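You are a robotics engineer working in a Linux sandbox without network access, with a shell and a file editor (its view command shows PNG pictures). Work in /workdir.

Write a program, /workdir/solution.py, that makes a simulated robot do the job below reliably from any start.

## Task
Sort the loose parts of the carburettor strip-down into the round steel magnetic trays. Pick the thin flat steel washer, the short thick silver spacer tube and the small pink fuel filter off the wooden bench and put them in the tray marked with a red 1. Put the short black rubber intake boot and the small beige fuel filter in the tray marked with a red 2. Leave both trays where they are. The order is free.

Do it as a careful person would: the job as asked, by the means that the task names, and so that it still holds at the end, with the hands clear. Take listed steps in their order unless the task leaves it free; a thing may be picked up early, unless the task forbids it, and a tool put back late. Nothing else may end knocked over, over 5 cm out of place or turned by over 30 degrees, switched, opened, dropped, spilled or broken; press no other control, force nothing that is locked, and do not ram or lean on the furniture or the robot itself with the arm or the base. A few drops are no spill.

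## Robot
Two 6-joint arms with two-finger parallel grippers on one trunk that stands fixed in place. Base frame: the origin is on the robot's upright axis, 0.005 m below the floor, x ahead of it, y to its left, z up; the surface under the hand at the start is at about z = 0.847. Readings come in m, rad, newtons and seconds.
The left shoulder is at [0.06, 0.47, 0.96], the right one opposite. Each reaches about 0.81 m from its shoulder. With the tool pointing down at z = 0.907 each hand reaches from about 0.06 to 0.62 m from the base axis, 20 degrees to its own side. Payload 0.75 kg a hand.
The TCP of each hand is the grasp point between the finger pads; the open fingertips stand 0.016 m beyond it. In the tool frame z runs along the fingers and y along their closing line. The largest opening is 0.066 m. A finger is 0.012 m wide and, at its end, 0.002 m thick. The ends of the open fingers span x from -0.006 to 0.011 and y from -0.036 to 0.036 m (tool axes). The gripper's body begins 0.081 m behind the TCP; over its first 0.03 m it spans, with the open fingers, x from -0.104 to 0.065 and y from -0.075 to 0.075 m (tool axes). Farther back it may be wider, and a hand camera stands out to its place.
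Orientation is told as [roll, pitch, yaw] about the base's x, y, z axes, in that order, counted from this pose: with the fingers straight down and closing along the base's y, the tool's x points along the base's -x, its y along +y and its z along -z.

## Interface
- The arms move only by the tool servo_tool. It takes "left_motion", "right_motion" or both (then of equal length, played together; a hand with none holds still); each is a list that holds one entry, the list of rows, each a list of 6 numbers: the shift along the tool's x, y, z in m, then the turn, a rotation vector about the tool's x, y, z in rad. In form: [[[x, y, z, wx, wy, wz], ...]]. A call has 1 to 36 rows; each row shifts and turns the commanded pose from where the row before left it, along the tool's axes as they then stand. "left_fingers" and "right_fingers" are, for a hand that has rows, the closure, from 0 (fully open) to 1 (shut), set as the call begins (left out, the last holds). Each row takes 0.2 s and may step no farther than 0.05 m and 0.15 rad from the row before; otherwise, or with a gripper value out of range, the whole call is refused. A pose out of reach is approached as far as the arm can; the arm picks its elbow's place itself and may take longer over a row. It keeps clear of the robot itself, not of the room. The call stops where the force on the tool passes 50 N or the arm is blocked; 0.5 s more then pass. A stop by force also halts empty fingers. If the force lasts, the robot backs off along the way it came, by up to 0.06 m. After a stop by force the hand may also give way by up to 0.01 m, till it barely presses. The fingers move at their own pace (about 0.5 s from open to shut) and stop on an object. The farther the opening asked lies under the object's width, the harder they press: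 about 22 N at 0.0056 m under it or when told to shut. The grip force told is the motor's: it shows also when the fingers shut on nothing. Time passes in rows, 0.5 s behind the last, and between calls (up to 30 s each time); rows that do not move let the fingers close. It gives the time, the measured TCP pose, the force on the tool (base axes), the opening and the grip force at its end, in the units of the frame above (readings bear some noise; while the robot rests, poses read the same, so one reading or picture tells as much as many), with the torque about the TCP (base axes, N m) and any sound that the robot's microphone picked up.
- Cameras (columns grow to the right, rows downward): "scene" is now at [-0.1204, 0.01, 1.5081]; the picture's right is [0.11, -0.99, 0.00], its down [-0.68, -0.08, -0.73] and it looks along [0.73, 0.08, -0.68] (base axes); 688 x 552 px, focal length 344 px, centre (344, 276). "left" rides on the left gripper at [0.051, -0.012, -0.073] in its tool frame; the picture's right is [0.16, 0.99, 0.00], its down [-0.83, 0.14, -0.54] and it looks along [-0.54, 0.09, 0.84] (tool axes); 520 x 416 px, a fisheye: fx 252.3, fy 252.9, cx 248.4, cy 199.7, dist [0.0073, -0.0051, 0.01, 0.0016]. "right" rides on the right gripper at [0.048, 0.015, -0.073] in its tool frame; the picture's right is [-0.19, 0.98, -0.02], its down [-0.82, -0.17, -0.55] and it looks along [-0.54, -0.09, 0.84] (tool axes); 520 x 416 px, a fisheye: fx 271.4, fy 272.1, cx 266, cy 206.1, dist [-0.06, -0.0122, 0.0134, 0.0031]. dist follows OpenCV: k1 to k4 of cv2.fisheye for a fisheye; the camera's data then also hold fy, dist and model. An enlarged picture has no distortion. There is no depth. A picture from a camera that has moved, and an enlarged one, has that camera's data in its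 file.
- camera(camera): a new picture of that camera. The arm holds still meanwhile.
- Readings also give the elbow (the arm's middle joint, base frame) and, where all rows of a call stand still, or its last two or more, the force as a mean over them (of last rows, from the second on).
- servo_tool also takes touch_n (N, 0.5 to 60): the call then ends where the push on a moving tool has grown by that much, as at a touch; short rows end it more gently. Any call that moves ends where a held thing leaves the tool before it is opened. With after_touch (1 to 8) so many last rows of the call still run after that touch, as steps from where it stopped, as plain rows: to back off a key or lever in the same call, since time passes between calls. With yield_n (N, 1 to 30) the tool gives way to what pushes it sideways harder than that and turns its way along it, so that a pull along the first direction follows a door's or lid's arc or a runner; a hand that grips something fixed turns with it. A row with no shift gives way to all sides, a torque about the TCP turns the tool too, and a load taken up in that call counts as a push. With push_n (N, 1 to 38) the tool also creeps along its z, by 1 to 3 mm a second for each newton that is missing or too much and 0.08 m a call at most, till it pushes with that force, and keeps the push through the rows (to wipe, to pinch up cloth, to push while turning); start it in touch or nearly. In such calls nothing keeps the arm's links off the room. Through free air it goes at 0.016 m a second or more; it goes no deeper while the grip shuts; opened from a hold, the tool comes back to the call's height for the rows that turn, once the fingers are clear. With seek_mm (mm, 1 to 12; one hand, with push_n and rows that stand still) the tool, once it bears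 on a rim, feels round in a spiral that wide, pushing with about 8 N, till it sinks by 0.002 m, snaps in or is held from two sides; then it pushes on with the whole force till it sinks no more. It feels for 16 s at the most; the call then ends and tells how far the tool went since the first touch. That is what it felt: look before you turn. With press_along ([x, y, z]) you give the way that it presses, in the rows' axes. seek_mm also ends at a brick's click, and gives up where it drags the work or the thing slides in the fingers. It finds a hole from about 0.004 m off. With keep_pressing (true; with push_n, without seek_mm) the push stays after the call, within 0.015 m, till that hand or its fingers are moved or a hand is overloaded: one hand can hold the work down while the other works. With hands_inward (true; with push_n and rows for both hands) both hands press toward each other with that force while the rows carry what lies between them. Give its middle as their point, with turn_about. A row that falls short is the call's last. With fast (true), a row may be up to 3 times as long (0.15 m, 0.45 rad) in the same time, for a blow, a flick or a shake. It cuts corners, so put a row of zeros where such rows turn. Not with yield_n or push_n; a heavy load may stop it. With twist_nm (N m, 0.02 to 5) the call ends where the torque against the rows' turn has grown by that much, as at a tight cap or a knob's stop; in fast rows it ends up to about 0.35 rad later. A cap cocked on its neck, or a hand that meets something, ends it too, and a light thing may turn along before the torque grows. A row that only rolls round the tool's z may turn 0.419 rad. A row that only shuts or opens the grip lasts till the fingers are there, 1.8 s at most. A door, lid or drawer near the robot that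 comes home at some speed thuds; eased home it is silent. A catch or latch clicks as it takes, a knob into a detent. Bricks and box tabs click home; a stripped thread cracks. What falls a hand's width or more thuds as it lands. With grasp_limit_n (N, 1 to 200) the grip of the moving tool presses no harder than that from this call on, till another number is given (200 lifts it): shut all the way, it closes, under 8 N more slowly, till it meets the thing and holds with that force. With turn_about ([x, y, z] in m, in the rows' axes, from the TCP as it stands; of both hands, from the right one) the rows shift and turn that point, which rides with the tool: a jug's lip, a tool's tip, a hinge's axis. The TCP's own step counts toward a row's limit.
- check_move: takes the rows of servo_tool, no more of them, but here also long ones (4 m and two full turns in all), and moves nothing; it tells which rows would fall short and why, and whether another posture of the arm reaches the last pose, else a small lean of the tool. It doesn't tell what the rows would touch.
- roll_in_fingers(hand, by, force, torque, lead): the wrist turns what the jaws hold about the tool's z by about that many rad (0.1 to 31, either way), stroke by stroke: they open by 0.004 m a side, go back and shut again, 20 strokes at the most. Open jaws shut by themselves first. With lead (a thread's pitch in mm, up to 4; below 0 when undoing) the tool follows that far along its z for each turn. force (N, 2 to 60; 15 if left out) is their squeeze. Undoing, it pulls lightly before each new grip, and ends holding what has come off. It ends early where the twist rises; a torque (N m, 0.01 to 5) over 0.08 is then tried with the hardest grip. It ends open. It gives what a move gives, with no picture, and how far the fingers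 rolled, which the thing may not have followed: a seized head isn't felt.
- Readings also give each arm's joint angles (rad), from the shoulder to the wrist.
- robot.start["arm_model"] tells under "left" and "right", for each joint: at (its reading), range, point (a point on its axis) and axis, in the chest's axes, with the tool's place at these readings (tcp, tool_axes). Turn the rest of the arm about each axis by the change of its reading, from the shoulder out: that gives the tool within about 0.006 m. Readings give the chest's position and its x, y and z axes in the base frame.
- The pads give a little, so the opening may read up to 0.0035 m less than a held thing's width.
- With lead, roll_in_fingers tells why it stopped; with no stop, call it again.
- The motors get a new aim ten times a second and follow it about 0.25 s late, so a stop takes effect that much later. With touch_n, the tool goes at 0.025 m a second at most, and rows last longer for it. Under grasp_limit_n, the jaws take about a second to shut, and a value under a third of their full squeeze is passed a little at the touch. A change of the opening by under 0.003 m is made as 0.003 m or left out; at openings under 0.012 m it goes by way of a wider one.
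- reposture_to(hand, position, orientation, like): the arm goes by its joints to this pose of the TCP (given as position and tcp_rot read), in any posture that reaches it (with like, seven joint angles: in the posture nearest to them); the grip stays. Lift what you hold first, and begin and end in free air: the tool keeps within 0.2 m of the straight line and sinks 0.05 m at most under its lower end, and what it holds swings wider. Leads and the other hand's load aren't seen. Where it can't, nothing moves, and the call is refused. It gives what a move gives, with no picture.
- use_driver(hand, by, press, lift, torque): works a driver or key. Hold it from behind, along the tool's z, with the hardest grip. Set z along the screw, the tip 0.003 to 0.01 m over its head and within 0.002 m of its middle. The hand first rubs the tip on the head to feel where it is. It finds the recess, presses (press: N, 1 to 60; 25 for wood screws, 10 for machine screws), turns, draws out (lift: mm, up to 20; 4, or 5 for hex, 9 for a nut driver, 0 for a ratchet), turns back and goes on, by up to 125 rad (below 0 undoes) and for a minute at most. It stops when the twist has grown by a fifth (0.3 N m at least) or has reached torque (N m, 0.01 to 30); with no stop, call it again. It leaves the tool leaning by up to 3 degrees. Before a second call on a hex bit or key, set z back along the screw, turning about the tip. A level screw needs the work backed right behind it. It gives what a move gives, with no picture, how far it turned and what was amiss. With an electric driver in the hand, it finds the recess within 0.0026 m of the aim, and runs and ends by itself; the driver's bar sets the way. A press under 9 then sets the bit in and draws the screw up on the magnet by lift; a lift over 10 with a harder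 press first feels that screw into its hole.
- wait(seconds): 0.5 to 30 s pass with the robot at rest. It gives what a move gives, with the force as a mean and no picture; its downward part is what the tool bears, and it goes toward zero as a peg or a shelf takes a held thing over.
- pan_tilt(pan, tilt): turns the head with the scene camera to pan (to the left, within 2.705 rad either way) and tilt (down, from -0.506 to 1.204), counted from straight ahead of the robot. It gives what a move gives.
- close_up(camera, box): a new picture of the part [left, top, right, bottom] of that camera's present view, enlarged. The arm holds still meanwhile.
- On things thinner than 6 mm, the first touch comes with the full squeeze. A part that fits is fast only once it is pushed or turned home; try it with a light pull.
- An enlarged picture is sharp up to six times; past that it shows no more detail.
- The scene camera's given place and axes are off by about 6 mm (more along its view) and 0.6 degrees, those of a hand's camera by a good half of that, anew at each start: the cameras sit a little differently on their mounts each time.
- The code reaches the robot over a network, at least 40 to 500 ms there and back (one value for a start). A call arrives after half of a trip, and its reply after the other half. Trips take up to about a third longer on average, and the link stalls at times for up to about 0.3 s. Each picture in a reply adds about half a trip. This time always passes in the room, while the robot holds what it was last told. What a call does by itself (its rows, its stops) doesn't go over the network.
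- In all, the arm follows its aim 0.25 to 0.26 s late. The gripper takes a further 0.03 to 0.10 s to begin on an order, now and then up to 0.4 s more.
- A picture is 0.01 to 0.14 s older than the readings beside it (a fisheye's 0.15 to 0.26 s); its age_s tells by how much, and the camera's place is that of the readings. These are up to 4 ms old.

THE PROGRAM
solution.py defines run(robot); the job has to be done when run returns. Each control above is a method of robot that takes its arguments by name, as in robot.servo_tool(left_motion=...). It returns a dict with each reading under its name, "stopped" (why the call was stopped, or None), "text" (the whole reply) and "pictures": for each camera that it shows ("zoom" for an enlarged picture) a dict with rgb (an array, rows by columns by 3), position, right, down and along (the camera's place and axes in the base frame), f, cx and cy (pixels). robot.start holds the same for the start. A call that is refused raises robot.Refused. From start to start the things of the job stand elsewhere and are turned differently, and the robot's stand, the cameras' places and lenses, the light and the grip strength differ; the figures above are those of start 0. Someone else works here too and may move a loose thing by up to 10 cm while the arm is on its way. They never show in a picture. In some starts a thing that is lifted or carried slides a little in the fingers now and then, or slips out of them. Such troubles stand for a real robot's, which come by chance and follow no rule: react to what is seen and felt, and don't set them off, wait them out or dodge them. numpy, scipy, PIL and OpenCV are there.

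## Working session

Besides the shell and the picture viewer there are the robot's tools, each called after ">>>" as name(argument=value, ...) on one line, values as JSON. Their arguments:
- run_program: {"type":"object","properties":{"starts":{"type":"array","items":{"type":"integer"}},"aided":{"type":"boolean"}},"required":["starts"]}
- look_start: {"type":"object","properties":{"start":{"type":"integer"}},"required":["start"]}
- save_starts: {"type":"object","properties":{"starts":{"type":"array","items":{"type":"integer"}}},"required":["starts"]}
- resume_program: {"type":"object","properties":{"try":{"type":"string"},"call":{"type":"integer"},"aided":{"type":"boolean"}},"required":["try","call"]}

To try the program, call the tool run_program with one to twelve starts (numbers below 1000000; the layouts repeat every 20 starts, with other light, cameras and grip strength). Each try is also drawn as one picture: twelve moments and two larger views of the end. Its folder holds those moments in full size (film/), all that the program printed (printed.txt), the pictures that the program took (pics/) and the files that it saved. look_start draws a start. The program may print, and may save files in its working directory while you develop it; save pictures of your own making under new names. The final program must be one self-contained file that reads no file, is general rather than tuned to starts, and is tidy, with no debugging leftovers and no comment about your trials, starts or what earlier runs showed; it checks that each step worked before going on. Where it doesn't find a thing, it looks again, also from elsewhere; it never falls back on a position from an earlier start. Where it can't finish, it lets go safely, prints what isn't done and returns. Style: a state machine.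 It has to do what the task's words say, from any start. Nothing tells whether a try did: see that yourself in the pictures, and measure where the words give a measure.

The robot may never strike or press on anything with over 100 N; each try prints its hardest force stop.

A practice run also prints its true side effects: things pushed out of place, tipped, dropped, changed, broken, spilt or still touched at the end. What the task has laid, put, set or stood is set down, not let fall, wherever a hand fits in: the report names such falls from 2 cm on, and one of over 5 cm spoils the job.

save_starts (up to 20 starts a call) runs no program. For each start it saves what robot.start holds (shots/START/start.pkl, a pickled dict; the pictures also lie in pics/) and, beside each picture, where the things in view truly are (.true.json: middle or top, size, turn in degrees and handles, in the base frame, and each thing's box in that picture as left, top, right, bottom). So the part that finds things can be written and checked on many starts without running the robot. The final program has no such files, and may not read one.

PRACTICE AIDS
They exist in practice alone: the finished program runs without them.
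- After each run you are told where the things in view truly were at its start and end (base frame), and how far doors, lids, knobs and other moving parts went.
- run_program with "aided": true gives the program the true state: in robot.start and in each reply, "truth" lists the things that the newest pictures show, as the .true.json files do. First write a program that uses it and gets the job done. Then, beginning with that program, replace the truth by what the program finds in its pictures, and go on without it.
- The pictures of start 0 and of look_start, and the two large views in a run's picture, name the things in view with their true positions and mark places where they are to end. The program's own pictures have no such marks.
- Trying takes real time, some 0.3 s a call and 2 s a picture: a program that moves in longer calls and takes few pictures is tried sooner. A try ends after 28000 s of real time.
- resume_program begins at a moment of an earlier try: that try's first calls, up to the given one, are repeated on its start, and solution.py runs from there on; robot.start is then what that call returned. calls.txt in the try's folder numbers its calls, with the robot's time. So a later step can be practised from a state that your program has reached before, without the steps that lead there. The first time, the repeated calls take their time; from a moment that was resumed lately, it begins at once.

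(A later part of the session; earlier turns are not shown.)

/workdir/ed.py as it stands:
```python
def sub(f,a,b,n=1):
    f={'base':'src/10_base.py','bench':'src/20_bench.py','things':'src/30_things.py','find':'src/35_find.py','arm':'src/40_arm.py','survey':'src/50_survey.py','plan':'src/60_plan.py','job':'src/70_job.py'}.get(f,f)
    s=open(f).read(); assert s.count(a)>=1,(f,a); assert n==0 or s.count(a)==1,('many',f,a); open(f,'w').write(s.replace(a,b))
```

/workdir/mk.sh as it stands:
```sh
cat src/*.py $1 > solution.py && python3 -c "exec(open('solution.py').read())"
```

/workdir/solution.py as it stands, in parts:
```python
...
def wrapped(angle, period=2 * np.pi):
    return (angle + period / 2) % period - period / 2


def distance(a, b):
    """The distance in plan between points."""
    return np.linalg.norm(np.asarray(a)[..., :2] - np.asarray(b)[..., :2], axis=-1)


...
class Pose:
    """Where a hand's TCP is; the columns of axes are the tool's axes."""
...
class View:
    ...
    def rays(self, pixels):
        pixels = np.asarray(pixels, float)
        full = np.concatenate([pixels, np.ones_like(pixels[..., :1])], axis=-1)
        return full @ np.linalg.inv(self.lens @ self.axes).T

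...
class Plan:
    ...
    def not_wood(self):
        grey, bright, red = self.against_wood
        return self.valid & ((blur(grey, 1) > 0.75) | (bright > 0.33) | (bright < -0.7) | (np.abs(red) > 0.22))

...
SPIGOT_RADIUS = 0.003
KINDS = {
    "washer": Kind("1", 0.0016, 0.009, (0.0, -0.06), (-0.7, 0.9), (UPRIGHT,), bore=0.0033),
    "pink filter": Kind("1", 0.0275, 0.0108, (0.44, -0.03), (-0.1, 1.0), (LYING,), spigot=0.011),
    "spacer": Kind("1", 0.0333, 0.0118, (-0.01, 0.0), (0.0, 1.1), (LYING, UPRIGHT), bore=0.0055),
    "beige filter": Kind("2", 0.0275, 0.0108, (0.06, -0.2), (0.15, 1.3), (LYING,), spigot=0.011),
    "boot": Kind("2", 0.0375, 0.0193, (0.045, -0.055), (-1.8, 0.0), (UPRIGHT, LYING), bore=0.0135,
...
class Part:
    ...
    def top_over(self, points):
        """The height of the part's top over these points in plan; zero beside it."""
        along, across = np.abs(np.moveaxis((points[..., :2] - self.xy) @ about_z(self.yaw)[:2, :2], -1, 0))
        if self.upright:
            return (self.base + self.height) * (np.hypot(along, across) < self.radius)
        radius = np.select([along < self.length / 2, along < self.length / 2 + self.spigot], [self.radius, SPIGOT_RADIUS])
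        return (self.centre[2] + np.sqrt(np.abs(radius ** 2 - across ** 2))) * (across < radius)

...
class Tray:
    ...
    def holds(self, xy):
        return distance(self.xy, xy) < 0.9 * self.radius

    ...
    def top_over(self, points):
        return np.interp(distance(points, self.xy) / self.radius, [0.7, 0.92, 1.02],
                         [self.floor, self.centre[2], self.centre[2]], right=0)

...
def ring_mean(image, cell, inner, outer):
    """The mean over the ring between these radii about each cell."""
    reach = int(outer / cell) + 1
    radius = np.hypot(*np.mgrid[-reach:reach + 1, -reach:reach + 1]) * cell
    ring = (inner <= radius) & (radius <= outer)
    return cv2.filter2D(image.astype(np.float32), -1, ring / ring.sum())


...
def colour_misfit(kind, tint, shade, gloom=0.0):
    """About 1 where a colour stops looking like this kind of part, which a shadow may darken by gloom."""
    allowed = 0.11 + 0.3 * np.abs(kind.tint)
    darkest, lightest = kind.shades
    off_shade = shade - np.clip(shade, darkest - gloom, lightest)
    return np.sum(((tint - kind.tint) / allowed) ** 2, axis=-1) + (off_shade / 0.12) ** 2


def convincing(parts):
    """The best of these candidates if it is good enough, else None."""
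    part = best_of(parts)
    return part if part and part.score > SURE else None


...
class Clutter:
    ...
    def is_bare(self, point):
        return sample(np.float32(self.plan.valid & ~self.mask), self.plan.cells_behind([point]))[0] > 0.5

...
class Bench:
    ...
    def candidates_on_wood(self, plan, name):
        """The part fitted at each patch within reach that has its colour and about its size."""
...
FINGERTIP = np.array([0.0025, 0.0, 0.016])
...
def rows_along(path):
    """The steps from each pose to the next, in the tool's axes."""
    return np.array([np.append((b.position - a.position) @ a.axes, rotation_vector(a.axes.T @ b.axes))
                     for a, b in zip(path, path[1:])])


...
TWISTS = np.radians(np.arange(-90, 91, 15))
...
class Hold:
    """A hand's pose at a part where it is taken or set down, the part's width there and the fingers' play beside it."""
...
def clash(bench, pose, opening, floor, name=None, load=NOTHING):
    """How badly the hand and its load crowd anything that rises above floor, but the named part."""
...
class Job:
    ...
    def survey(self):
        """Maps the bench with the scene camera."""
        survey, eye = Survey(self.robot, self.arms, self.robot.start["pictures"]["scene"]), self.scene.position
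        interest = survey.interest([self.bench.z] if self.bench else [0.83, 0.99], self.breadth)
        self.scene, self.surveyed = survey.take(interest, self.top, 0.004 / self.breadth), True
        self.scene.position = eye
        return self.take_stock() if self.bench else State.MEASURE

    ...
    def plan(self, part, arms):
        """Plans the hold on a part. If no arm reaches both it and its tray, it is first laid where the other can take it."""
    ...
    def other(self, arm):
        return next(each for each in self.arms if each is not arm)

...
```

```bash
cd /workdir && cat src/60_plan.py
```

```text
PITCHES = np.radians(np.arange(0, 61, 5))
VIEWING_PITCH = np.radians(36)
TWISTS = np.radians(np.arange(-90, 91, 15))


@dataclass(frozen=True, eq=False)
class Hold:
    """A hand's pose at a part where it is taken or set down, the part's width there and the fingers' play beside it."""

    arm: Arm
    pose: Pose
    part: Part
    width: float
    play: float
    cost: float

    @property
    def opening(self):
        return min(self.width + 2 * self.play, MAX_OPENING)

    @property
    def load(self):
        """The part's surface in the tool frame."""
        return (self.part.hull() - self.pose.position) @ self.pose.axes

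    def as_closed(self, seen):
        """The hold now that the fingers have centred the part that was seen, and squared it if they are at its width."""
        position, across = self.arm.pose.position, heading(self.pose.closing)
        xy = seen.xy + across * (across @ (position[:2] - seen.xy))
        yaw = self.part.yaw if seen.upright or self.arm.opening < self.width + 0.002 else seen.yaw
        return replace(self, pose=Pose(position, self.pose.axes), part=replace(self.part, xy=xy, base=seen.base, yaw=yaw))


class InTray:
    """A tray as a target. A part goes best to one side of the middle, which leaves room for the next."""

    OFFSETS = {(0, 0.018): 0, (0.012, 0.018): 0.6, (-0.012, 0.018): 0.6, (0, 0.024): 1, (0, 0.008): 2,
               (0.018, 0.024): 2.5, (-0.018, 0.024): 2.5, (0.024, 0): 3}

    def __init__(self, tray):
        self.middle = np.append(tray.xy, tray.floor)

    def spots(self, yaw):
        """The places, with their costs, for a part that lies along yaw."""
        return [(self.middle[:2] + side * about_z(yaw)[:2, :2] @ offset, cost)
                for side, (offset, cost) in product((-1, 1), self.OFFSETS.items())]


class HandOver:
    """The bench between the things on it as a target, for one arm to leave a part there and the taker to fetch it."""

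    def __init__(self, bench, arms, taker):
        places = [thing.xy for thing in (*bench.parts.values(), *bench.trays.values())]
        points = [np.append(xy, bench.z) for pair in combinations(places, 2) for xy in np.linspace(*pair, 7)[1:-1]]
        rated = [(sum(min(strain(arm, pose) for pose in reach_over(arm, point)) for arm in arms), point)
                 for point in points if all(distance(point, tray.xy) > tray.radius + 0.04 for tray in bench.trays.values())]
        self.rated = sorted(rated, key=lambda spot: spot[0])[:20] or [(np.inf, points[0])]
        self.middle, self.taker = self.rated[0][1], taker

    def spots(self, yaw):
        """The places, with their costs, for a part that lies along yaw."""
        return [(point[:2], cost + (wrapped(yaw - bearing(point - self.taker.shoulder), np.pi) / 0.6) ** 2) for cost, point in self.rated]


def hand_axes(closing, pitch):
    """The tool's axes when it closes level along this bearing and leans with its camera's side down."""
    return about_z(closing - np.pi / 2) @ turned_by([0, -pitch, 0]) @ FINGERS_DOWN


def viewing_pose(arm, pose, z):
    """A pose at height z from which the hand's camera sees past the fingers what lies under pose."""
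    axes = hand_axes(pose.closing, min(pose.pitch, VIEWING_PITCH))
    return Pose(arm.wrist(pose) + arm.hand * axes[:, 2] + 0.03 * np.cross(UP, axes[:, 1]), axes).at_height(z)


def strain(arm, pose):
    """How awkward a pose is for an arm; infinite beyond its reach."""
    reading = arm.reading_for(pose)
    _, radius, _, lean_x, lean_y, twist = arm.to_polar(reading)
    span = np.linalg.norm(arm.wrist(reading) - arm.shoulder)
    if span > WRIST_SPAN - 0.002 or radius < 0.15 or abs(twist) > 2.2:
        return np.inf
    excesses = np.maximum([(span - 0.53) / 0.03, (0.25 - radius) / 0.04, (pose.pitch - 0.87) / 0.07], 0)
    return np.sum(np.square([*excesses, lean_x / 0.4, lean_y / 0.45, twist / 1.2]))


def clash(bench, pose, opening, floor, name=None, load=NOTHING):
    """How badly the hand and its load crowd anything that rises above floor, but the named part."""
    points = pose.place(np.concatenate([*finger_points(opening), HAND_BODY, load]))
    things = [*bench.trays.values(), *(part for part in bench.parts.values() if part.name != name)]
    around = np.column_stack([heading(np.arange(6) * np.pi / 3), -np.ones(6)])
    cost = 0
    for margin, weight in ((0, 20), (0.003, 4), (0.007, 1)):
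        near = (points[:, None] + margin * around).reshape(-1, 3)
        depth = max(np.max(thing.top_over(near) - np.maximum(near[:, 2], floor), initial=0) for thing in things) if things else 0
        cost += weight * (np.sqrt(depth / 0.005) + np.sqrt(bench.clutter.intrusion(near) / 0.05))
    return cost


def by_cost(holds):
    return sorted((hold for hold in holds if np.isfinite(hold.cost)), key=lambda hold: hold.cost)


def ranked(bench, holds, loaded=False):
    """The holds within reach, best first once it counts what they would touch."""
    rated = []
    for hold in by_cost(holds)[:400]:
        while rated and rated[0].cost <= hold.cost:
            yield rated.pop(0)
        cost = clash(bench, hold.pose, hold.opening, hold.part.base, hold.part.name, hold.load if loaded else NOTHING)
        rated = by_cost([*rated, replace(hold, cost=hold.cost + cost)])
    yield from rated


def ways_to_close(arm, part):
    """Bearings along which the fingers can close on a part, each with the part's yaw once held, its width and a cost."""
    if part.upright:
        square = bearing(part.xy - arm.shoulder[:2]) + np.pi / 2
        return [(square + twist, square + twist - (0 if part.flat else np.pi / 2), 2 * part.radius, part.flat * (twist / 0.7) ** 2)
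                for twist in TWISTS]
    across = [(part.yaw + side + skew, part.yaw + skew, 2 * part.radius, (skew / 0.18) ** 2)
              for side, skew in product((-np.pi / 2, np.pi / 2), (0, -0.2, 0.2, -0.4, 0.4))]
    by_ends = [(part.yaw + side, part.yaw, part.length + 2 * part.spigot, 8 if part.spigot else 4) for side in (0, np.pi)]
    return across + by_ends


def grip_point(part, pitch):
    """The point of the tool frame that lies at the part's centre when the fingers hold it.

    A flat part is pinched with the fingertips on the bench, and a standing one above what sticks out at its foot.
    """
    if part.flat:
        x, held_at, tips_at = min(0.003, 0.011 * pitch), part.height / 2, 0
    elif part.upright:
        x, held_at, tips_at = 0, 0.7 * part.height, 0.4 * part.height
    else:
        x, held_at, tips_at = 0, part.height / 2, 0.003
    depth = (held_at - tips_at - (0.005 - x) * np.sin(pitch)) / np.cos(pitch)
    return FINGERTIP + [x, 0, -depth] + (held_at - part.height / 2) * np.array([np.sin(pitch), 0, np.cos(pitch)])


def tilt_cost(part, tilt):
    """The cost of setting a part down tilted by this much; a standing one would topple."""
    return (tilt / (0.07 if part.upright and not part.flat else 0.25)) ** 2


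def reach_over(arm, point):
    """For each pitch, the hand's pose at a point with its fingers leaning away from the shoulder."""
    return [Pose(point, hand_axes(bearing(point - arm.shoulder) + np.pi / 2, pitch)) for pitch in PITCHES]


def grips(arm, part, goal):
    """The ways for an arm to take a part, with a cost that counts the stretch to the point goal."""
    goal = goal + 0.012 * np.append(heading(bearing(arm.shoulder - goal)), 0)
    at_goal = np.array([strain(arm, pose) for pose in reach_over(arm, goal)])
    for pitch, (closing, yaw, width, cost) in product(PITCHES, ways_to_close(arm, part)):
        axes = hand_axes(closing, pitch)
        pose = Pose(part.centre - axes @ grip_point(part, pitch), axes)
        cost += strain(arm, pose) + np.min(at_goal + tilt_cost(part, PITCHES - pitch)) + part.flat * (pitch / 0.2) ** 2
        for play, tight in ((0.008, 0), (0.004, 2)):
            yield Hold(arm, pose, replace(part, yaw=yaw), width, play, cost + tight)


def plan_grip(bench, arms, part, target):
    """The best hold on a part from which it can also be set down well at target; or None."""
    tried = {}
    for grip in ranked(bench, [grip for arm in arms for grip in grips(arm, part, target.middle + 0.02 * UP)]):
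        if len(tried) == 8 or any(other.cost <= grip.cost for other in tried.values()):
            break
        manner = (grip.arm.name, grip.width, round(grip.pose.pitch / 0.16))
        if manner not in tried:
            place = plan_release(bench, grip, target)
            tried[manner] = replace(grip, cost=grip.cost + max(0, place.cost - 8) if place else np.inf)
    return next(iter(by_cost(tried.values())), None)


def plan_release(bench, grip, target):
    """The best hold for setting a held part down at target; or None."""
    arm, load, floor, holds = grip.arm, grip.load, target.middle[2], []
    for pitch, closing in product(PITCHES, bearing(target.middle - arm.shoulder) + np.pi / 2 + TWISTS):
        axes, yaw = hand_axes(closing, pitch), grip.part.yaw + closing - grip.pose.closing
        lowest = np.min(np.concatenate([load, FINGER]) @ axes[2])
        for xy, cost in target.spots(yaw):
            pose = Pose(np.append(xy - axes[:2] @ load.mean(axis=0), floor - lowest), axes)
            cost += strain(arm, pose) + tilt_cost(grip.part, pitch - grip.pose.pitch)
            holds.append(Hold(arm, pose, replace(grip.part, xy=xy, base=floor, yaw=yaw, score=0), grip.width, 0.003, cost))
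    return next(ranked(bench, holds, loaded=True), None)


def lift_to_clear(bench, pose, opening, load=NOTHING):
    """How far above pose the hand and its load pass over everything."""
    return next((lift for lift in np.arange(0, 0.16, 0.005) if clash(bench, pose.moved(lift * UP), opening, bench.z, load=load) < 1), 0.16)


def safe_height(bench, arm, pose):
    """The least height, from that of pose up, at which an empty hand gets there untouched even if it sags."""
    way = arm.path([arm.pose.at_height(pose.position[2]), pose], 0.02)
    return pose.position[2] + max(lift_to_clear(bench, each.moved(-arm.sag * UP), MAX_OPENING) for each in way)


def low_way(bench, arm, pose):
    """Poses close together that lead a loaded hand to pose at its height, with ramps over what is in the way."""
    step = 0.008
    way = arm.path([arm.pose.at_height(pose.position[2]), pose], step)
    lifts = [lift_to_clear(bench, each.moved(-0.009 * UP), arm.opening, arm.load) for each in way]
    along = step * np.arange(len(way))
    ramps = lifts - np.maximum(np.abs(along[:, None] - along) - step, 0)
    return [each.moved(lift * UP) for each, lift in zip(way, ramps.max(axis=1))]
```

```bash
cd /workdir && cat src/70_job.py; cat ed.py
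```

```text
GRIP_FORCE, PINCH_FORCE = 10, 14
MOST_APPROACHES = 12
WIDEST_SEARCH = 0.7
HOVER = 0.1


class State(Enum):
    SURVEY = auto()
    MEASURE = auto()
    CHOOSE = auto()
    SEARCH = auto()
    APPROACH = auto()
    GRASP = auto()
    CARRY = auto()
    RELEASE = auto()
    CHECK = auto()
    RECOVER = auto()
    FINISH = auto()
    DONE = auto()


class Job:
    """The state machine. Each state has a method of its name, which returns the next state."""

    def __init__(self, robot):
        self.robot = robot
        self.arms = [Arm(robot, name) for name in HANDS]
        self.top = np.clip(max(arm.read.position[2] for arm in self.arms), 1.15, 1.21)
        self.scene = View.of(robot.start["pictures"]["scene"])
        self.bench = self.grip = self.place = self.hand_over = None
        self.entered, self.approaches, self.lifts, self.trays_missed = (Counter() for _ in range(4))
        self.surveyed = self.scaled = self.sure_of_height = False
        self.breadth, self.leads, self.not_set_down = 0.35, [], set()

    def run(self):
        state = State.SURVEY
        while state is not State.DONE:
            self.entered[state] += 1
            try:
                state = getattr(self, state.name.lower())()
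            except self.robot.Refused as refusal:
                print(f"A call was refused in {state.name}: {refusal}")
                state = State.RECOVER if self.entered[State.RECOVER] < 5 else State.DONE
        for name in self.unsorted():
            print(f"Not done: the {name} is not known to be in tray {KINDS[name].tray}.")
        for name in self.not_set_down:
            print(f"Not done: the {name} slipped out of the fingers and has not been set down since.")

    def survey(self):
        """Maps the bench with the scene camera."""
        survey, eye = Survey(self.robot, self.arms, self.robot.start["pictures"]["scene"]), self.scene.position
        interest = survey.interest([self.bench.z] if self.bench else [0.83, 0.99], self.breadth)
        self.scene, self.surveyed = survey.take(interest, self.top, 0.004 / self.breadth), True
        self.scene.position = eye
        return self.take_stock() if self.bench else State.MEASURE

    def measure(self):
        """Finds the bench's height from where a hand's camera and the scene camera see the same wood."""
        middle = self.scene.at_height(self.scene.lens[:2, 2], 0.9)
        for swing, arm in product((0, 0.4, -0.4), sorted(self.arms, key=lambda arm: distance(arm.shoulder, middle))):
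            self.make_room(arm)
            aim = arm.from_polar(bearing(middle - arm.shoulder) + swing, 0.36, self.top, lean_y=-0.3)
            arm.follow([aim, aim])
            arm.calibrate()
            z = bench_height(self.scene, arm)
            if z is not None:
                self.bench = Bench(self.scene, z, [arm.shoulder for arm in self.arms])
                return self.take_stock()
        return State.FINISH

    def choose(self):
        """Picks the next part and the hold on it, or decides to look again, and more widely."""
        bench = self.bench
        missing = any(name not in bench.parts for name in KINDS) or any(digit not in bench.trays for digit in TRAYS)
        if missing and self.leads:
            return State.SEARCH
        if any(self.wants_moving(name) and self.plan(bench.parts[name], self.arms) for name in KINDS):
            return State.APPROACH
        if not self.surveyed:
            return State.SURVEY
        if not missing or self.breadth > WIDEST_SEARCH:
            return State.FINISH
        ahead = about_z(bearing(self.scene.axes[2]))[:2, :2]
        self.leads = [bench.middle + ahead @ offset for offset in product((-0.12, 0.05), (0.3, 0.1, -0.1, -0.3))]
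        self.breadth, self.surveyed = 1.5 * self.breadth, False
        if self.breadth > WIDEST_SEARCH:
            bench.allow_touching()
        return State.SEARCH

    def search(self):
        """Looks with a hand's camera at the next place where something that is missing may be."""
        xy = self.leads.pop(0)
        arm, view = self.look_down_on(xy)
        if view:
            if any(digit not in self.bench.trays for digit in TRAYS):
                self.bench.note_trays(view, xy, 0.25)
            for name in [name for name in KINDS if name not in self.bench.parts]:
                self.spot(arm, view, name)
        return State.CHOOSE

    def approach(self):
        """Goes over the part and makes sure that it is still there."""
        arm, bench, name = self.grip.arm, self.bench, self.grip.part.name
        self.approaches[name] += 1
        self.surveyed = False
        if not self.travel(arm, viewing_pose(arm, self.grip.pose, bench.z + HOVER)):
            return State.CHOOSE
        arm.calibrate()
        view = self.localise(arm, 0.06) or arm.look()
        if not (self.confirm(arm, name) or self.spot(arm, view, name)):
            bench.refute(name)
            return State.SURVEY
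        moved = distance(bench.parts[name].xy, self.grip.part.xy) > 0.02
        return State.GRASP if not moved and self.plan(bench.parts[name], [arm]) else State.CHOOSE

    def grasp(self):
        """Takes a last look from just above the part, closes on it and lifts it."""
        grip, bench = self.grip, self.bench
        arm, part = grip.arm, grip.part
        self.travel(arm, grip.pose.at_height(bench.z + HOVER))
        if arm.settle(grip.pose.moved(0.03 * UP), opening=grip.opening):
            located = self.localise(arm, 0.02)
            seen = self.confirm(arm, part.name)
            if seen and (part.upright or abs(wrapped(seen.yaw - part.yaw, np.pi)) < 0.6):
                if self.reach_down(arm, grip.pose.moved(seen.centre - part.centre), located):
                    arm.rest(6, opening=0, grasp_limit_n=PINCH_FORCE if part.flat else GRIP_FORCE)
                    if self.holding():
                        seen = bench.parts.pop(part.name)
                        self.grip = grip.as_closed(seen)
                        self.lifts[part.name] += 1
                        self.not_set_down.add(part.name)
                        arm.load = self.grip.load
                        return State.CARRY
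        self.let_go(arm, grip.opening)
        return State.CHOOSE

    def carry(self):
        """Brings the part over its tray, and plans its place there by what the hand's camera shows."""
        arm, digit = self.grip.arm, KINDS[self.grip.part.name].tray
        self.place = self.plan_place()
        if not self.bring(viewing_pose(arm, self.place.pose, self.carrying_height())):
            return State.SURVEY
        self.sure_of_height = self.localise(arm, 0.05) is not None and self.scaled
        if self.bench.trays[digit].holds(self.place.part.xy):
            missed = not self.inspect_tray(arm, digit)
            self.trays_missed[digit] += missed
            if missed and self.trays_missed[digit] < 3:
                self.place, self.sure_of_height = self.grip, False
            else:
                self.place = self.plan_place()
        return State.RELEASE if self.bring(self.place.pose.at_height(self.carrying_height())) else State.SURVEY

    def release(self):
        """Sets the part down and lets go of it."""
        arm, place, name = self.place.arm, self.place, self.place.part.name
        arm.settle(place.pose.moved(0.028 * UP))
        margin = 0.004 if self.holding() and self.sure_of_height and place.pose.pitch < VIEWING_PITCH else 0.012
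        if self.has_lost_part() or arm.lower(place.pose.moved(margin * UP)) + margin > 0.018 and self.has_lost_part():
            return State.SURVEY
        arm.bear_down()
        self.let_go(arm, place.opening)
        self.bench.parts[name] = place.part
        self.not_set_down.remove(name)
        return State.CHECK if self.bench.is_sorted(name) else State.CHOOSE if self.hand_over else State.SURVEY

    def check(self):
        """Looks whether the part lies in its tray."""
        arm, bench, name = self.place.arm, self.bench, self.place.part.name
        pose = viewing_pose(arm, self.place.pose, bench.z + HOVER + 0.02)
        arm.go(pose, pose, opening=MAX_OPENING)
        self.inspect_tray(arm, KINDS[name].tray)
        return State.CHOOSE if bench.parts[name].score else State.SURVEY

    def recover(self):
        """Sets down what a hand holds, so that the job can be taken up afresh."""
        for arm in self.arms:
            if len(arm.load):
                arm.bear_down()
                self.let_go(arm, self.grip.opening)
        return State.SURVEY if self.entered[State.RECOVER] < 4 else State.FINISH

    def finish(self):
        for arm in self.arms:
            arm.follow([arm.aim.at_height(self.top)], opening=MAX_OPENING)
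        return State.DONE

    def take_stock(self):
        """Enters the newest survey. What it lacks may be one of its doubtful finds, or lie in or behind a tray."""
        bench, eye = self.bench, self.scene.position[:2]
        bench.note_scene(self.scene)
        self.leads = [part.xy for part in bench.doubtful]
        self.leads += [tray.xy + 0.04 * heading(bearing(tray.xy - eye)) for _, tray in sorted(bench.trays.items())]
        return State.CHOOSE

    def unsorted(self):
        return [name for name in KINDS if not (self.bench and self.bench.is_sorted(name))]

    def wants_moving(self, name):
        """True for a part that is outside its tray, has fallen into it or has come to rest on its wall."""
        part, tray = self.bench.parts.get(name), self.bench.trays.get(KINDS[name].tray)
        if not part or not tray or self.approaches[name] >= MOST_APPROACHES:
            return False
        on_wall = distance(part.xy, tray.xy) > 0.53 * tray.radius and not part.flat
        return not tray.holds(part.xy) or name in self.not_set_down or on_wall and self.approaches[name] < 4

    def plan(self, part, arms):
        """Plans the hold on a part. If no arm reaches both it and its tray, it is first laid where the other can take it."""
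        bench = self.bench
        self.grip, self.hand_over = plan_grip(bench, arms, part, InTray(bench.trays[KINDS[part.name].tray])), None
        if bench.is_sorted(part.name) and part.name not in self.not_set_down:
            return self.grip is not None and self.grip.cost < 30
        for arm in arms:
            if not self.grip:
                self.hand_over = HandOver(bench, self.arms, self.other(arm))
                self.grip = plan_grip(bench, [arm], part, self.hand_over)
        return self.grip is not None

    def plan_place(self):
        """Where to set the held part down; back where it was if nowhere else will do."""
        tray = self.bench.trays[KINDS[self.grip.part.name].tray]
        return plan_release(self.bench, self.grip, self.hand_over or InTray(tray)) or self.grip

    def carrying_height(self):
        """The TCP's height at which the held part passes over a tray's rim."""
        rim = self.bench.trays[KINDS[self.place.part.name].tray].centre[2]
        return rim + 0.013 + self.place.pose.position[2] - self.place.part.base

    def reach_down(self, arm, pose, located):
        """Brings the open fingers beside the part, for a flat one right onto the bench. Tells whether they got there."""
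        if not self.grip.part.flat:
            return arm.lower(pose) < (0.005 if self.scaled else 0.008)
        camera = arm.pose.place(arm.mount[1])[2] - self.bench.z
        arm.lower(pose.moved((0.004 if self.scaled else 0.008) * UP))
        arm.bear_down(min(2 + self.approaches[self.grip.part.name], 6), level=True)
        early = arm.pose.position[2] - pose.position[2]
        if located and not self.scaled and abs(early) < 0.012:
            self.rescale(1 - early / camera, arm, pose)
            return abs(early) < 0.005
        return early < 0.012

    def rescale(self, factor, arm, pose):
        """Gives the map its true scale, now that an arm which it showed at pose has felt the bench."""
        self.bench.rescale(factor, pose.position, arm.read.position)
        for each in self.arms:
            each.shift = np.zeros(3)
        self.scaled = True

    def holding(self):
        """Tells whether the fingers have stopped at the part's width; on a part that lies askew they stay wider."""
        grip = self.grip
        return 0.55 * grip.width < grip.arm.opening < grip.width + (0.001 if grip.part.flat else 1.4 * grip.play)

    def has_lost_part(self):
        """Tells whether the part has slipped out of the fingers; if so, the hand is made ready again."""
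        arm = self.grip.arm
        if arm.slipped:
            arm.rest(6)
            arm.slipped = False
        lost = arm.opening < 0.003
        if lost:
            print(f"The {self.grip.part.name} slipped out of the fingers.")
            arm.rise(self.bench.z + HOVER)
            self.let_go(arm, MAX_OPENING)
        return lost

    def bring(self, pose):
        """Takes the held part to pose, low enough for a slip to do no harm. Tells whether it is still in the fingers."""
        arm = self.grip.arm
        for _ in range(3):
            if self.has_lost_part():
                return False
            if arm.glide(low_way(self.bench, arm, pose)):
                break
        return True

    def let_go(self, arm, opening):
        arm.rest(4, opening=opening)
        arm.load, arm.slipped = NOTHING, False
        arm.rise(self.bench.z + HOVER)

    def other(self, arm):
        return next(each for each in self.arms if each is not arm)

    def make_room(self, arm):
        """Takes the other arm to its own side."""
        other = self.other(arm)
        if other.aim.position[2] < self.top - 0.02 or other.side * other.to_polar(other.aim)[0] < 0.3:
            other.park(other.from_polar(0.4 * other.side, 0.28, self.top))

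    def travel(self, arm, pose):
        """Takes an empty hand over everything on the way to pose. Tells whether it got there."""
        self.make_room(arm)
        if arm.aim.position[2] > self.top - 0.02:
            arm.follow([arm.from_polar(arm.to_polar(pose)[0], 0.3, self.top)])
        z = min(safe_height(self.bench, arm, pose), self.top - 0.03)
        arm.go(arm.pose.at_height(max(z, arm.pose.position[2])), pose.at_height(z), pose, pose)
        return arm.is_at(pose, arm.sag + 0.015)

    def look_down_on(self, xy):
        point = np.append(xy, self.bench.z + 0.02)
        options = [(strain(arm, pose), arm, pose) for arm in self.arms for pose in reach_over(arm, point)]
        cost, arm, pose = min(options, key=lambda option: option[0])
        if np.isfinite(cost) and self.travel(arm, viewing_pose(arm, pose, self.bench.z + 0.14)):
            arm.rest(opening=MAX_OPENING)
            return arm, self.localise(arm, 0.06)
        return arm, None

    def localise(self, arm, slack):
        """Corrects an arm's pose by what its camera sees of the wood. Returns that view, or None."""
        view = localise(self.scene, arm.look(), self.bench.z, slack)
        if view:
            arm.correct(view)
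            cast = cast_against(self.scene, view, self.bench.z)
            view.remove_cast(cast)
            arm.cast = arm.cast + cast
        return view

    def confirm(self, arm, name, guess=None):
        """Looks closely at where a part is thought to be, and enters it if it is there."""
        guess = guess or self.bench.parts[name]
        part = self.bench.confirm(arm.look_at(guess.centre), guess)
        if part:
            self.bench.parts[name] = part
            self.bench.clutter.leave_out([part])
        return part

    def spot(self, arm, view, name):
        """Looks for a part anywhere in a hand's view, and then closely at what is most like it."""
        bench = self.bench
        candidates = list(bench.candidates_on_wood(Plan(view, arm.pose.position, 0.22, bench.z, 0.0015), name))
        for tray in bench.trays.values():
            if self.lifts[name] and distance(tray.xy, arm.pose.position) < 0.12:
                candidates += bench.candidates_in(tray, arm.look_at(np.append(tray.xy, tray.floor), 0.065), name)
        return any(self.confirm(arm, name, replace(guess, score=0)) for guess in likeliest(candidates))

    def inspect_tray(self, arm, digit):
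        """Enters where a tray and the parts in it now are. Tells whether the tray is about where it was."""
        bench, tray = self.bench, self.bench.trays[digit]
        view = arm.look_at(np.append(tray.xy, tray.floor), 0.09)
        seen = fit_tray(view, tray, 0.03, [tray.size])
        in_sight = sample(view.valid, view.project(seen.outline(view.position)[0])).mean()
        if seen.score < max(0.2, 0.5 * in_sight):
            return False
        bench.trays[digit] = replace(tray, xy=seen.xy)
        for part in [replace(part, xy=part.xy + seen.xy - tray.xy) for part in bench.parts.values() if tray.holds(part.xy)]:
            found = bench.confirm(view, part) or convincing(bench.candidates_in(seen, view, part.name))
            bench.parts[part.name] = found or part
        return True


def run(robot):
    Job(robot).run()
def sub(f,a,b,n=1):
    f={'base':'src/10_base.py','bench':'src/20_bench.py','things':'src/30_things.py','find':'src/35_find.py','arm':'src/40_arm.py','survey':'src/50_survey.py','plan':'src/60_plan.py','job':'src/70_job.py'}.get(f,f)
    s=open(f).read(); assert s.count(a)>=1,(f,a); assert n==0 or s.count(a)==1,('many',f,a); open(f,'w').write(s.replace(a,b))
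```

```bash
cd /workdir && cp solution.py before_wrap.py && cp -r src src_030 && cat > wrap.py <<'EOF'
from ed import sub
sub('bench', '''self.corner[1] + steps), np.full((size, size), z)])''', '''self.corner[1] + steps),
                                 np.full((size, size), z)])''')
sub('things', '''self.length / 2 + self.spigot], [self.radius, SPIGOT_RADIUS])''', '''self.length / 2 + self.spigot],
                           [self.radius, SPIGOT_RADIUS])''')
sub('things', '''flags=cv2.INTER_NEAREST), np.ones((7, 7), np.uint8))''', '''flags=cv2.INTER_NEAREST),
                          np.ones((7, 7), np.uint8))''')
sub('things', '''* valid for a, b in ((across''', '''* valid
                                for a, b in ((across''')
sub('things', '''np.ones((3, 3))), 1) for k in range(12)])''', '''np.ones((3, 3))), 1)
                         for k in range(12)])''')
sub('things', '''            scores = np.tensordot(weights, maps[layer, np.clip(y + shifts[:, None], 0, last), np.clip(x + shifts, 0, last)], 1)
''', '''            on_edge = maps[layer, np.clip(y + shifts[:, None], 0, last), np.clip(x + shifts, 0, last)]
            scores = np.tensordot(weights, on_edge, 1)
''')
sub('things', '''+ step * amount for (name, step)''', '''+ step * amount
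                        for (name, step)''')
sub('find', '''np.linspace(0.85, 1.15, 11)) for cell''', '''np.linspace(0.85, 1.15, 11))
             for cell''')
sub('find', '''"""Enters a part from a survey. This sees poorly into trays: a part has left one only if it shows on once bare wood."""''',
 '''"""Enters a part from a survey.

        A survey sees poorly into trays, so a part has left one only if it shows on wood that was bare before.
        """''')
sub('find', '''            part = convincing(each for each in self.candidates_on_wood(plan, name) if self.clutter.is_bare(each.centre)) or known
''', '''            part = convincing(each for each in self.candidates_on_wood(plan, name)
                              if self.clutter.is_bare(each.centre)) or known
''')
sub('find', '''thing.base])[2], size=factor * thing.size)''', '''thing.base])[2],
                                      size=factor * thing.size)''')
sub('find', '''        misfit = colour_misfit(KINDS[part.name], np.array(tint), shade - np.median(around.colour[around.valid, 0]), gloom)
''', '''        background = np.median(around.colour[around.valid, 0])
        misfit = colour_misfit(KINDS[part.name], np.array(tint), shade - background, gloom)
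''')
sub('find', '''        return replace(part, score=part.score - 0.1 * misfit - self.cost_of_touching * min(1, 3 * attached.sum() / own.sum()))
''', '''        touching = min(1, 3 * attached.sum() / own.sum())
        return replace(part, score=part.score - 0.1 * misfit - self.cost_of_touching * touching)
''')
sub('find', '''"""The part as view shows it at about this place, or None. A faint outline will do just where a clear one lay."""''',
 '''"""The part as view shows it near its place, or None. A faint outline will do just where a clear one lay."""''')
sub('find', '''        unmoved = distance(seen.xy, part.xy) < 0.004 and (part.upright or abs(wrapped(seen.yaw - part.yaw, np.pi)) < 0.2)
''', '''        unturned = part.upright or abs(wrapped(seen.yaw - part.yaw, np.pi)) < 0.2
        unmoved = unturned and distance(seen.xy, part.xy) < 0.004
''')
sub('find', '''        return not taken and sum(other.name == part.name and distance(other.xy, part.xy) < 0.01 for other in self.refuted) < 2
''', '''        in_vain = sum(other.name == part.name and distance(other.xy, part.xy) < 0.01 for other in self.refuted)
        return not taken and in_vain < 2
''')
sub('find', '''        patches = ring_mean(alike, plan.cell, 0, kind.radius) - ring_mean(np.maximum(alike, plan.not_wood()), plan.cell, *beyond)
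''', '''        patches = ring_mean(alike, plan.cell, 0, kind.radius)
        patches -= ring_mean(np.maximum(alike, plan.not_wood()), plan.cell, *beyond)
''')
sub('arm', '''FINGER = np.array([FINGERTIP + [x * (0.005 + 0.33 * depth), y * min(0.002 + 0.43 * depth, 0.03), -depth]
                   for depth, x, y in product((0, 0.004, 0.008, 0.013, 0.02, 0.03, 0.04, 0.055, 0.075), (-1, 0, 1), (0, 1))])
''', '''FINGER_DEPTHS = (0, 0.004, 0.008, 0.013, 0.02, 0.03, 0.04, 0.055, 0.075)
FINGER = np.array([FINGERTIP + [x * (0.005 + 0.33 * depth), y * min(0.002 + 0.43 * depth, 0.03), -depth]
                   for depth, x, y in product(FINGER_DEPTHS, (-1, 0, 1), (0, 1))])
''')
sub('arm', '''            if reply["stopped"] or short and (np.abs(rows_along([self.read, self.aim])) > np.repeat([0.03, 0.1], 3)).any():
''', '''            far_off = (np.abs(rows_along([self.read, self.aim])) > np.repeat([0.03, 0.1], 3)).any()
            if reply["stopped"] or short and far_off:
''')
sub('survey', '''self.rays[::4, ::4])].sum() for pose in poses]''', '''self.rays[::4, ::4])].sum()
                  for pose in poses]''')
sub('survey', '''self.overview.position, self.rays) for arm, pose in zip''', '''self.overview.position, self.rays)
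                        for arm, pose in zip''')
sub('plan', '''"""The hold now that the fingers have centred the part that was seen, and squared it if they are at its width."""''',
 '''"""The hold now that the fingers have centred the seen part, and squared it if they are at its width."""''')
sub('plan', '''        return replace(self, pose=Pose(position, self.pose.axes), part=replace(self.part, xy=xy, base=seen.base, yaw=yaw))
''', '''        part = replace(self.part, xy=xy, base=seen.base, yaw=yaw)
        return replace(self, pose=Pose(position, self.pose.axes), part=part)
''')
sub('plan', '''                 for point in points if all(distance(point, tray.xy)''', '''                 for point in points
                 if all(distance(point, tray.xy)''')
sub('plan', '''np.pi) / 0.6) ** 2) for cost, point in self.rated]''', '''np.pi) / 0.6) ** 2)
                for cost, point in self.rated]''')
sub('plan', '''        depth = max(np.max(thing.top_over(near) - np.maximum(near[:, 2], floor), initial=0) for thing in things) if things else 0
''', '''        depth = np.max([thing.top_over(near) - np.maximum(near[:, 2], floor) for thing in things], initial=0)
''')
sub('plan', '''"""Bearings along which the fingers can close on a part, each with the part's yaw once held, its width and a cost."""''',
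 '''"""Bearings along which the fingers can close on a part, each with its yaw once held, its width and a cost."""''')
sub('plan', '''        return [(square + twist, square + twist - (0 if part.flat else np.pi / 2), 2 * part.radius, part.flat * (twist / 0.7) ** 2)
                for twist in TWISTS]
''', '''        yaw = square if part.flat else square - np.pi / 2
        return [(square + twist, yaw + twist, 2 * part.radius, part.flat * (twist / 0.7) ** 2) for twist in TWISTS]
''')
sub('plan', '''8 if part.spigot else 4) for side in (0, np.pi)]''', '''8 if part.spigot else 4)
               for side in (0, np.pi)]''')
sub('plan', '''np.arange(0, 0.16, 0.005) if clash(''', '''np.arange(0, 0.16, 0.005)
                 if clash(''')
sub('job', '''"""Plans the hold on a part. If no arm reaches both it and its tray, it is first laid where the other can take it."""''',
 '''"""Plans the hold on a part. If no arm reaches both it and its tray, one arm first lays it near the other."""''')
sub('job', '''"""Brings the open fingers beside the part, for a flat one right onto the bench. Tells whether they got there."""''',
 '''"""Brings the open fingers beside the part, for a flat one onto the bench. Tells whether they got there."""''')
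sub('job', '''"""Takes the held part to pose, low enough for a slip to do no harm. Tells whether it is still in the fingers."""''',
 '''"""Takes the part to pose, low enough for a slip to do no harm. Tells whether it is still in the fingers."""''')
sub('job', '''        for part in [replace(part, xy=part.xy + seen.xy - tray.xy) for part in bench.parts.values() if tray.holds(part.xy)]:
''', '''        inside = [replace(part, xy=part.xy + seen.xy - tray.xy) for part in bench.parts.values() if tray.holds(part.xy)]
        for part in inside:
''')
EOF
python3 wrap.py && sh mk.sh && awk 'length>120 {print FILENAME":"FNR":"$0}' src/*.py; python3 - <<'EOF'
import ast, difflib
a=ast.unparse(ast.parse(open('/workdir/before_wrap.py').read())).splitlines()
b=ast.unparse(ast.parse(open('/workdir/solution.py').read())).splitlines()
for l in difflib.unified_diff(a,b,n=0,lineterm=''):
    if not l.startswith('@@'): print(l[:220])
EOF
```

```text
src/60_plan.py:192:            holds.append(Hold(arm, pose, replace(grip.part, xy=xy, base=floor, yaw=yaw, score=0), grip.width, 0.003, cost))
--- 
+++ 
-            scores = np.tensordot(weights, maps[layer, np.clip(y + shifts[:, None], 0, last), np.clip(x + shifts, 0, last)], 1)
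+            on_edge = maps[layer, np.clip(y + shifts[:, None], 0, last), np.clip(x + shifts, 0, last)]
+            scores = np.tensordot(weights, on_edge, 1)
-        """Enters a part from a survey. This sees poorly into trays: a part has left one only if it shows on once bare wood."""
+        """Enters a part from a survey.
+
+        A survey sees poorly into trays, so a part has left one only if it shows on wood that was bare before.
+        """
-        misfit = colour_misfit(KINDS[part.name], np.array(tint), shade - np.median(around.colour[around.valid, 0]), gloom)
+        background = np.median(around.colour[around.valid, 0])
+        misfit = colour_misfit(KINDS[part.name], np.array(tint), shade - background, gloom)
-        return replace(part, score=part.score - 0.1 * misfit - self.cost_of_touching * min(1, 3 * attached.sum() / own.sum()))
+        touching = min(1, 3 * attached.sum() / own.sum())
+        return replace(part, score=part.score - 0.1 * misfit - self.cost_of_touching * touching)
-        """The part as view shows it at about this place, or None. A faint outline will do just where a clear one lay."""
+        """The part as view shows it near its place, or None. A faint outline will do just where a clear one lay."""
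-        unmoved = distance(seen.xy, part.xy) < 0.004 and (part.upright or abs(wrapped(seen.yaw - part.yaw, np.pi)) < 0.2)
+        unturned = part.upright or abs(wrapped(seen.yaw - part.yaw, np.pi)) < 0.2
+        unmoved = unturned and distance(seen.xy, part.xy) < 0.004
-        return not taken and sum((other.name == part.name and distance(other.xy, part.xy) < 0.01 for other in self.refuted)) < 2
+        in_vain = sum((other.name == part.name and distance(other.xy, part.xy) < 0.01 for other in self.refuted))
+        return not taken and in_vain < 2
-        patches = ring_mean(alike, plan.cell, 0, kind.radius) - ring_mean(np.maximum(alike, plan.not_wood()), plan.cell, *beyond)
+        patches = ring_mean(alike, plan.cell, 0, kind.radius)
+        patches -= ring_mean(np.maximum(alike, plan.not_wood()), plan.cell, *beyond)
-FINGER = np.array([FINGERTIP + [x * (0.005 + 0.33 * depth), y * min(0.002 + 0.43 * depth, 0.03), -depth] for depth, x, y in product((0, 0.004, 0.008, 0.013, 0.02, 0.03, 0.04, 0.055, 0.075), (-1, 0, 1), (0, 1))])
+FINGER_DEPTHS = (0, 0.004, 0.008, 0.013, 0.02, 0.03, 0.04, 0.055, 0.075)
+FINGER = np.array([FINGERTIP + [x * (0.005 + 0.33 * depth), y * min(0.002 + 0.43 * depth, 0.03), -depth] for depth, x, y in product(FINGER_DEPTHS, (-1, 0, 1), (0, 1))])
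-            if reply['stopped'] or (short and (np.abs(rows_along([self.read, self.aim])) > np.repeat([0.03, 0.1], 3)).any()):
+            far_off = (np.abs(rows_along([self.read, self.aim])) > np.repeat([0.03, 0.1], 3)).any()
+            if reply['stopped'] or (short and far_off):
-        """The hold now that the fingers have centred the part that was seen, and squared it if they are at its width."""
+        """The hold now that the fingers have centred the seen part, and squared it if they are at its width."""
-        return replace(self, pose=Pose(position, self.pose.axes), part=replace(self.part, xy=xy, base=seen.base, yaw=yaw))
+        part = replace(self.part, xy=xy, base=seen.base, yaw=yaw)
+        return replace(self, pose=Pose(position, self.pose.axes), part=part)
-        depth = max((np.max(thing.top_over(near) - np.maximum(near[:, 2], floor), initial=0) for thing in things)) if things else 0
+        depth = np.max([thing.top_over(near) - np.maximum(near[:, 2], floor) for thing in things], initial=0)
-    """Bearings along which the fingers can close on a part, each with the part's yaw once held, its width and a cost."""
+    """Bearings along which the fingers can close on a part, each with its yaw once held, its width and a cost."""
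-        return [(square + twist, square + twist - (0 if part.flat else np.pi / 2), 2 * part.radius, part.flat * (twist / 0.7) ** 2) for twist in TWISTS]
+        yaw = square if part.flat else square - np.pi / 2
+        return [(square + twist, yaw + twist, 2 * part.radius, part.flat * (twist / 0.7) ** 2) for twist in TWISTS]
-        """Plans the hold on a part. If no arm reaches both it and its tray, it is first laid where the other can take it."""
+        """Plans the hold on a part. If no arm reaches both it and its tray, one arm first lays it near the other."""
-        """Brings the open fingers beside the part, for a flat one right onto the bench. Tells whether they got there."""
+        """Brings the open fingers beside the part, for a flat one onto the bench. Tells whether they got there."""
-        """Takes the held part to pose, low enough for a slip to do no harm. Tells whether it is still in the fingers."""
+        """Takes the part to pose, low enough for a slip to do no harm. Tells whether it is still in the fingers."""
-        for part in [replace(part, xy=part.xy + seen.xy - tray.xy) for part in bench.parts.values() if tray.holds(part.xy)]:
+        inside = [replace(part, xy=part.xy + seen.xy - tray.xy) for part in bench.parts.values() if tray.holds(part.xy)]
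+        for part in inside:
```

```bash
cd /workdir && python3 - <<'EOF'
from ed import sub
sub('plan', '''            holds.append(Hold(arm, pose, replace(grip.part, xy=xy, base=floor, yaw=yaw, score=0), grip.width, 0.003, cost))
''','''            laid = replace(grip.part, xy=xy, base=floor, yaw=yaw, score=0)
            holds.append(Hold(arm, pose, laid, grip.width, 0.003, cost))
''')
import numpy as np
print(np.max([],initial=0))
EOF
sh mk.sh && awk 'length>120' solution.py | wc -l; wc -l solution.py; md5sum solution.py
```

```text
0.0
0
1749 solution.py
bc87feeb8e84f22eddcfa312abce8c2a  solution.py
```

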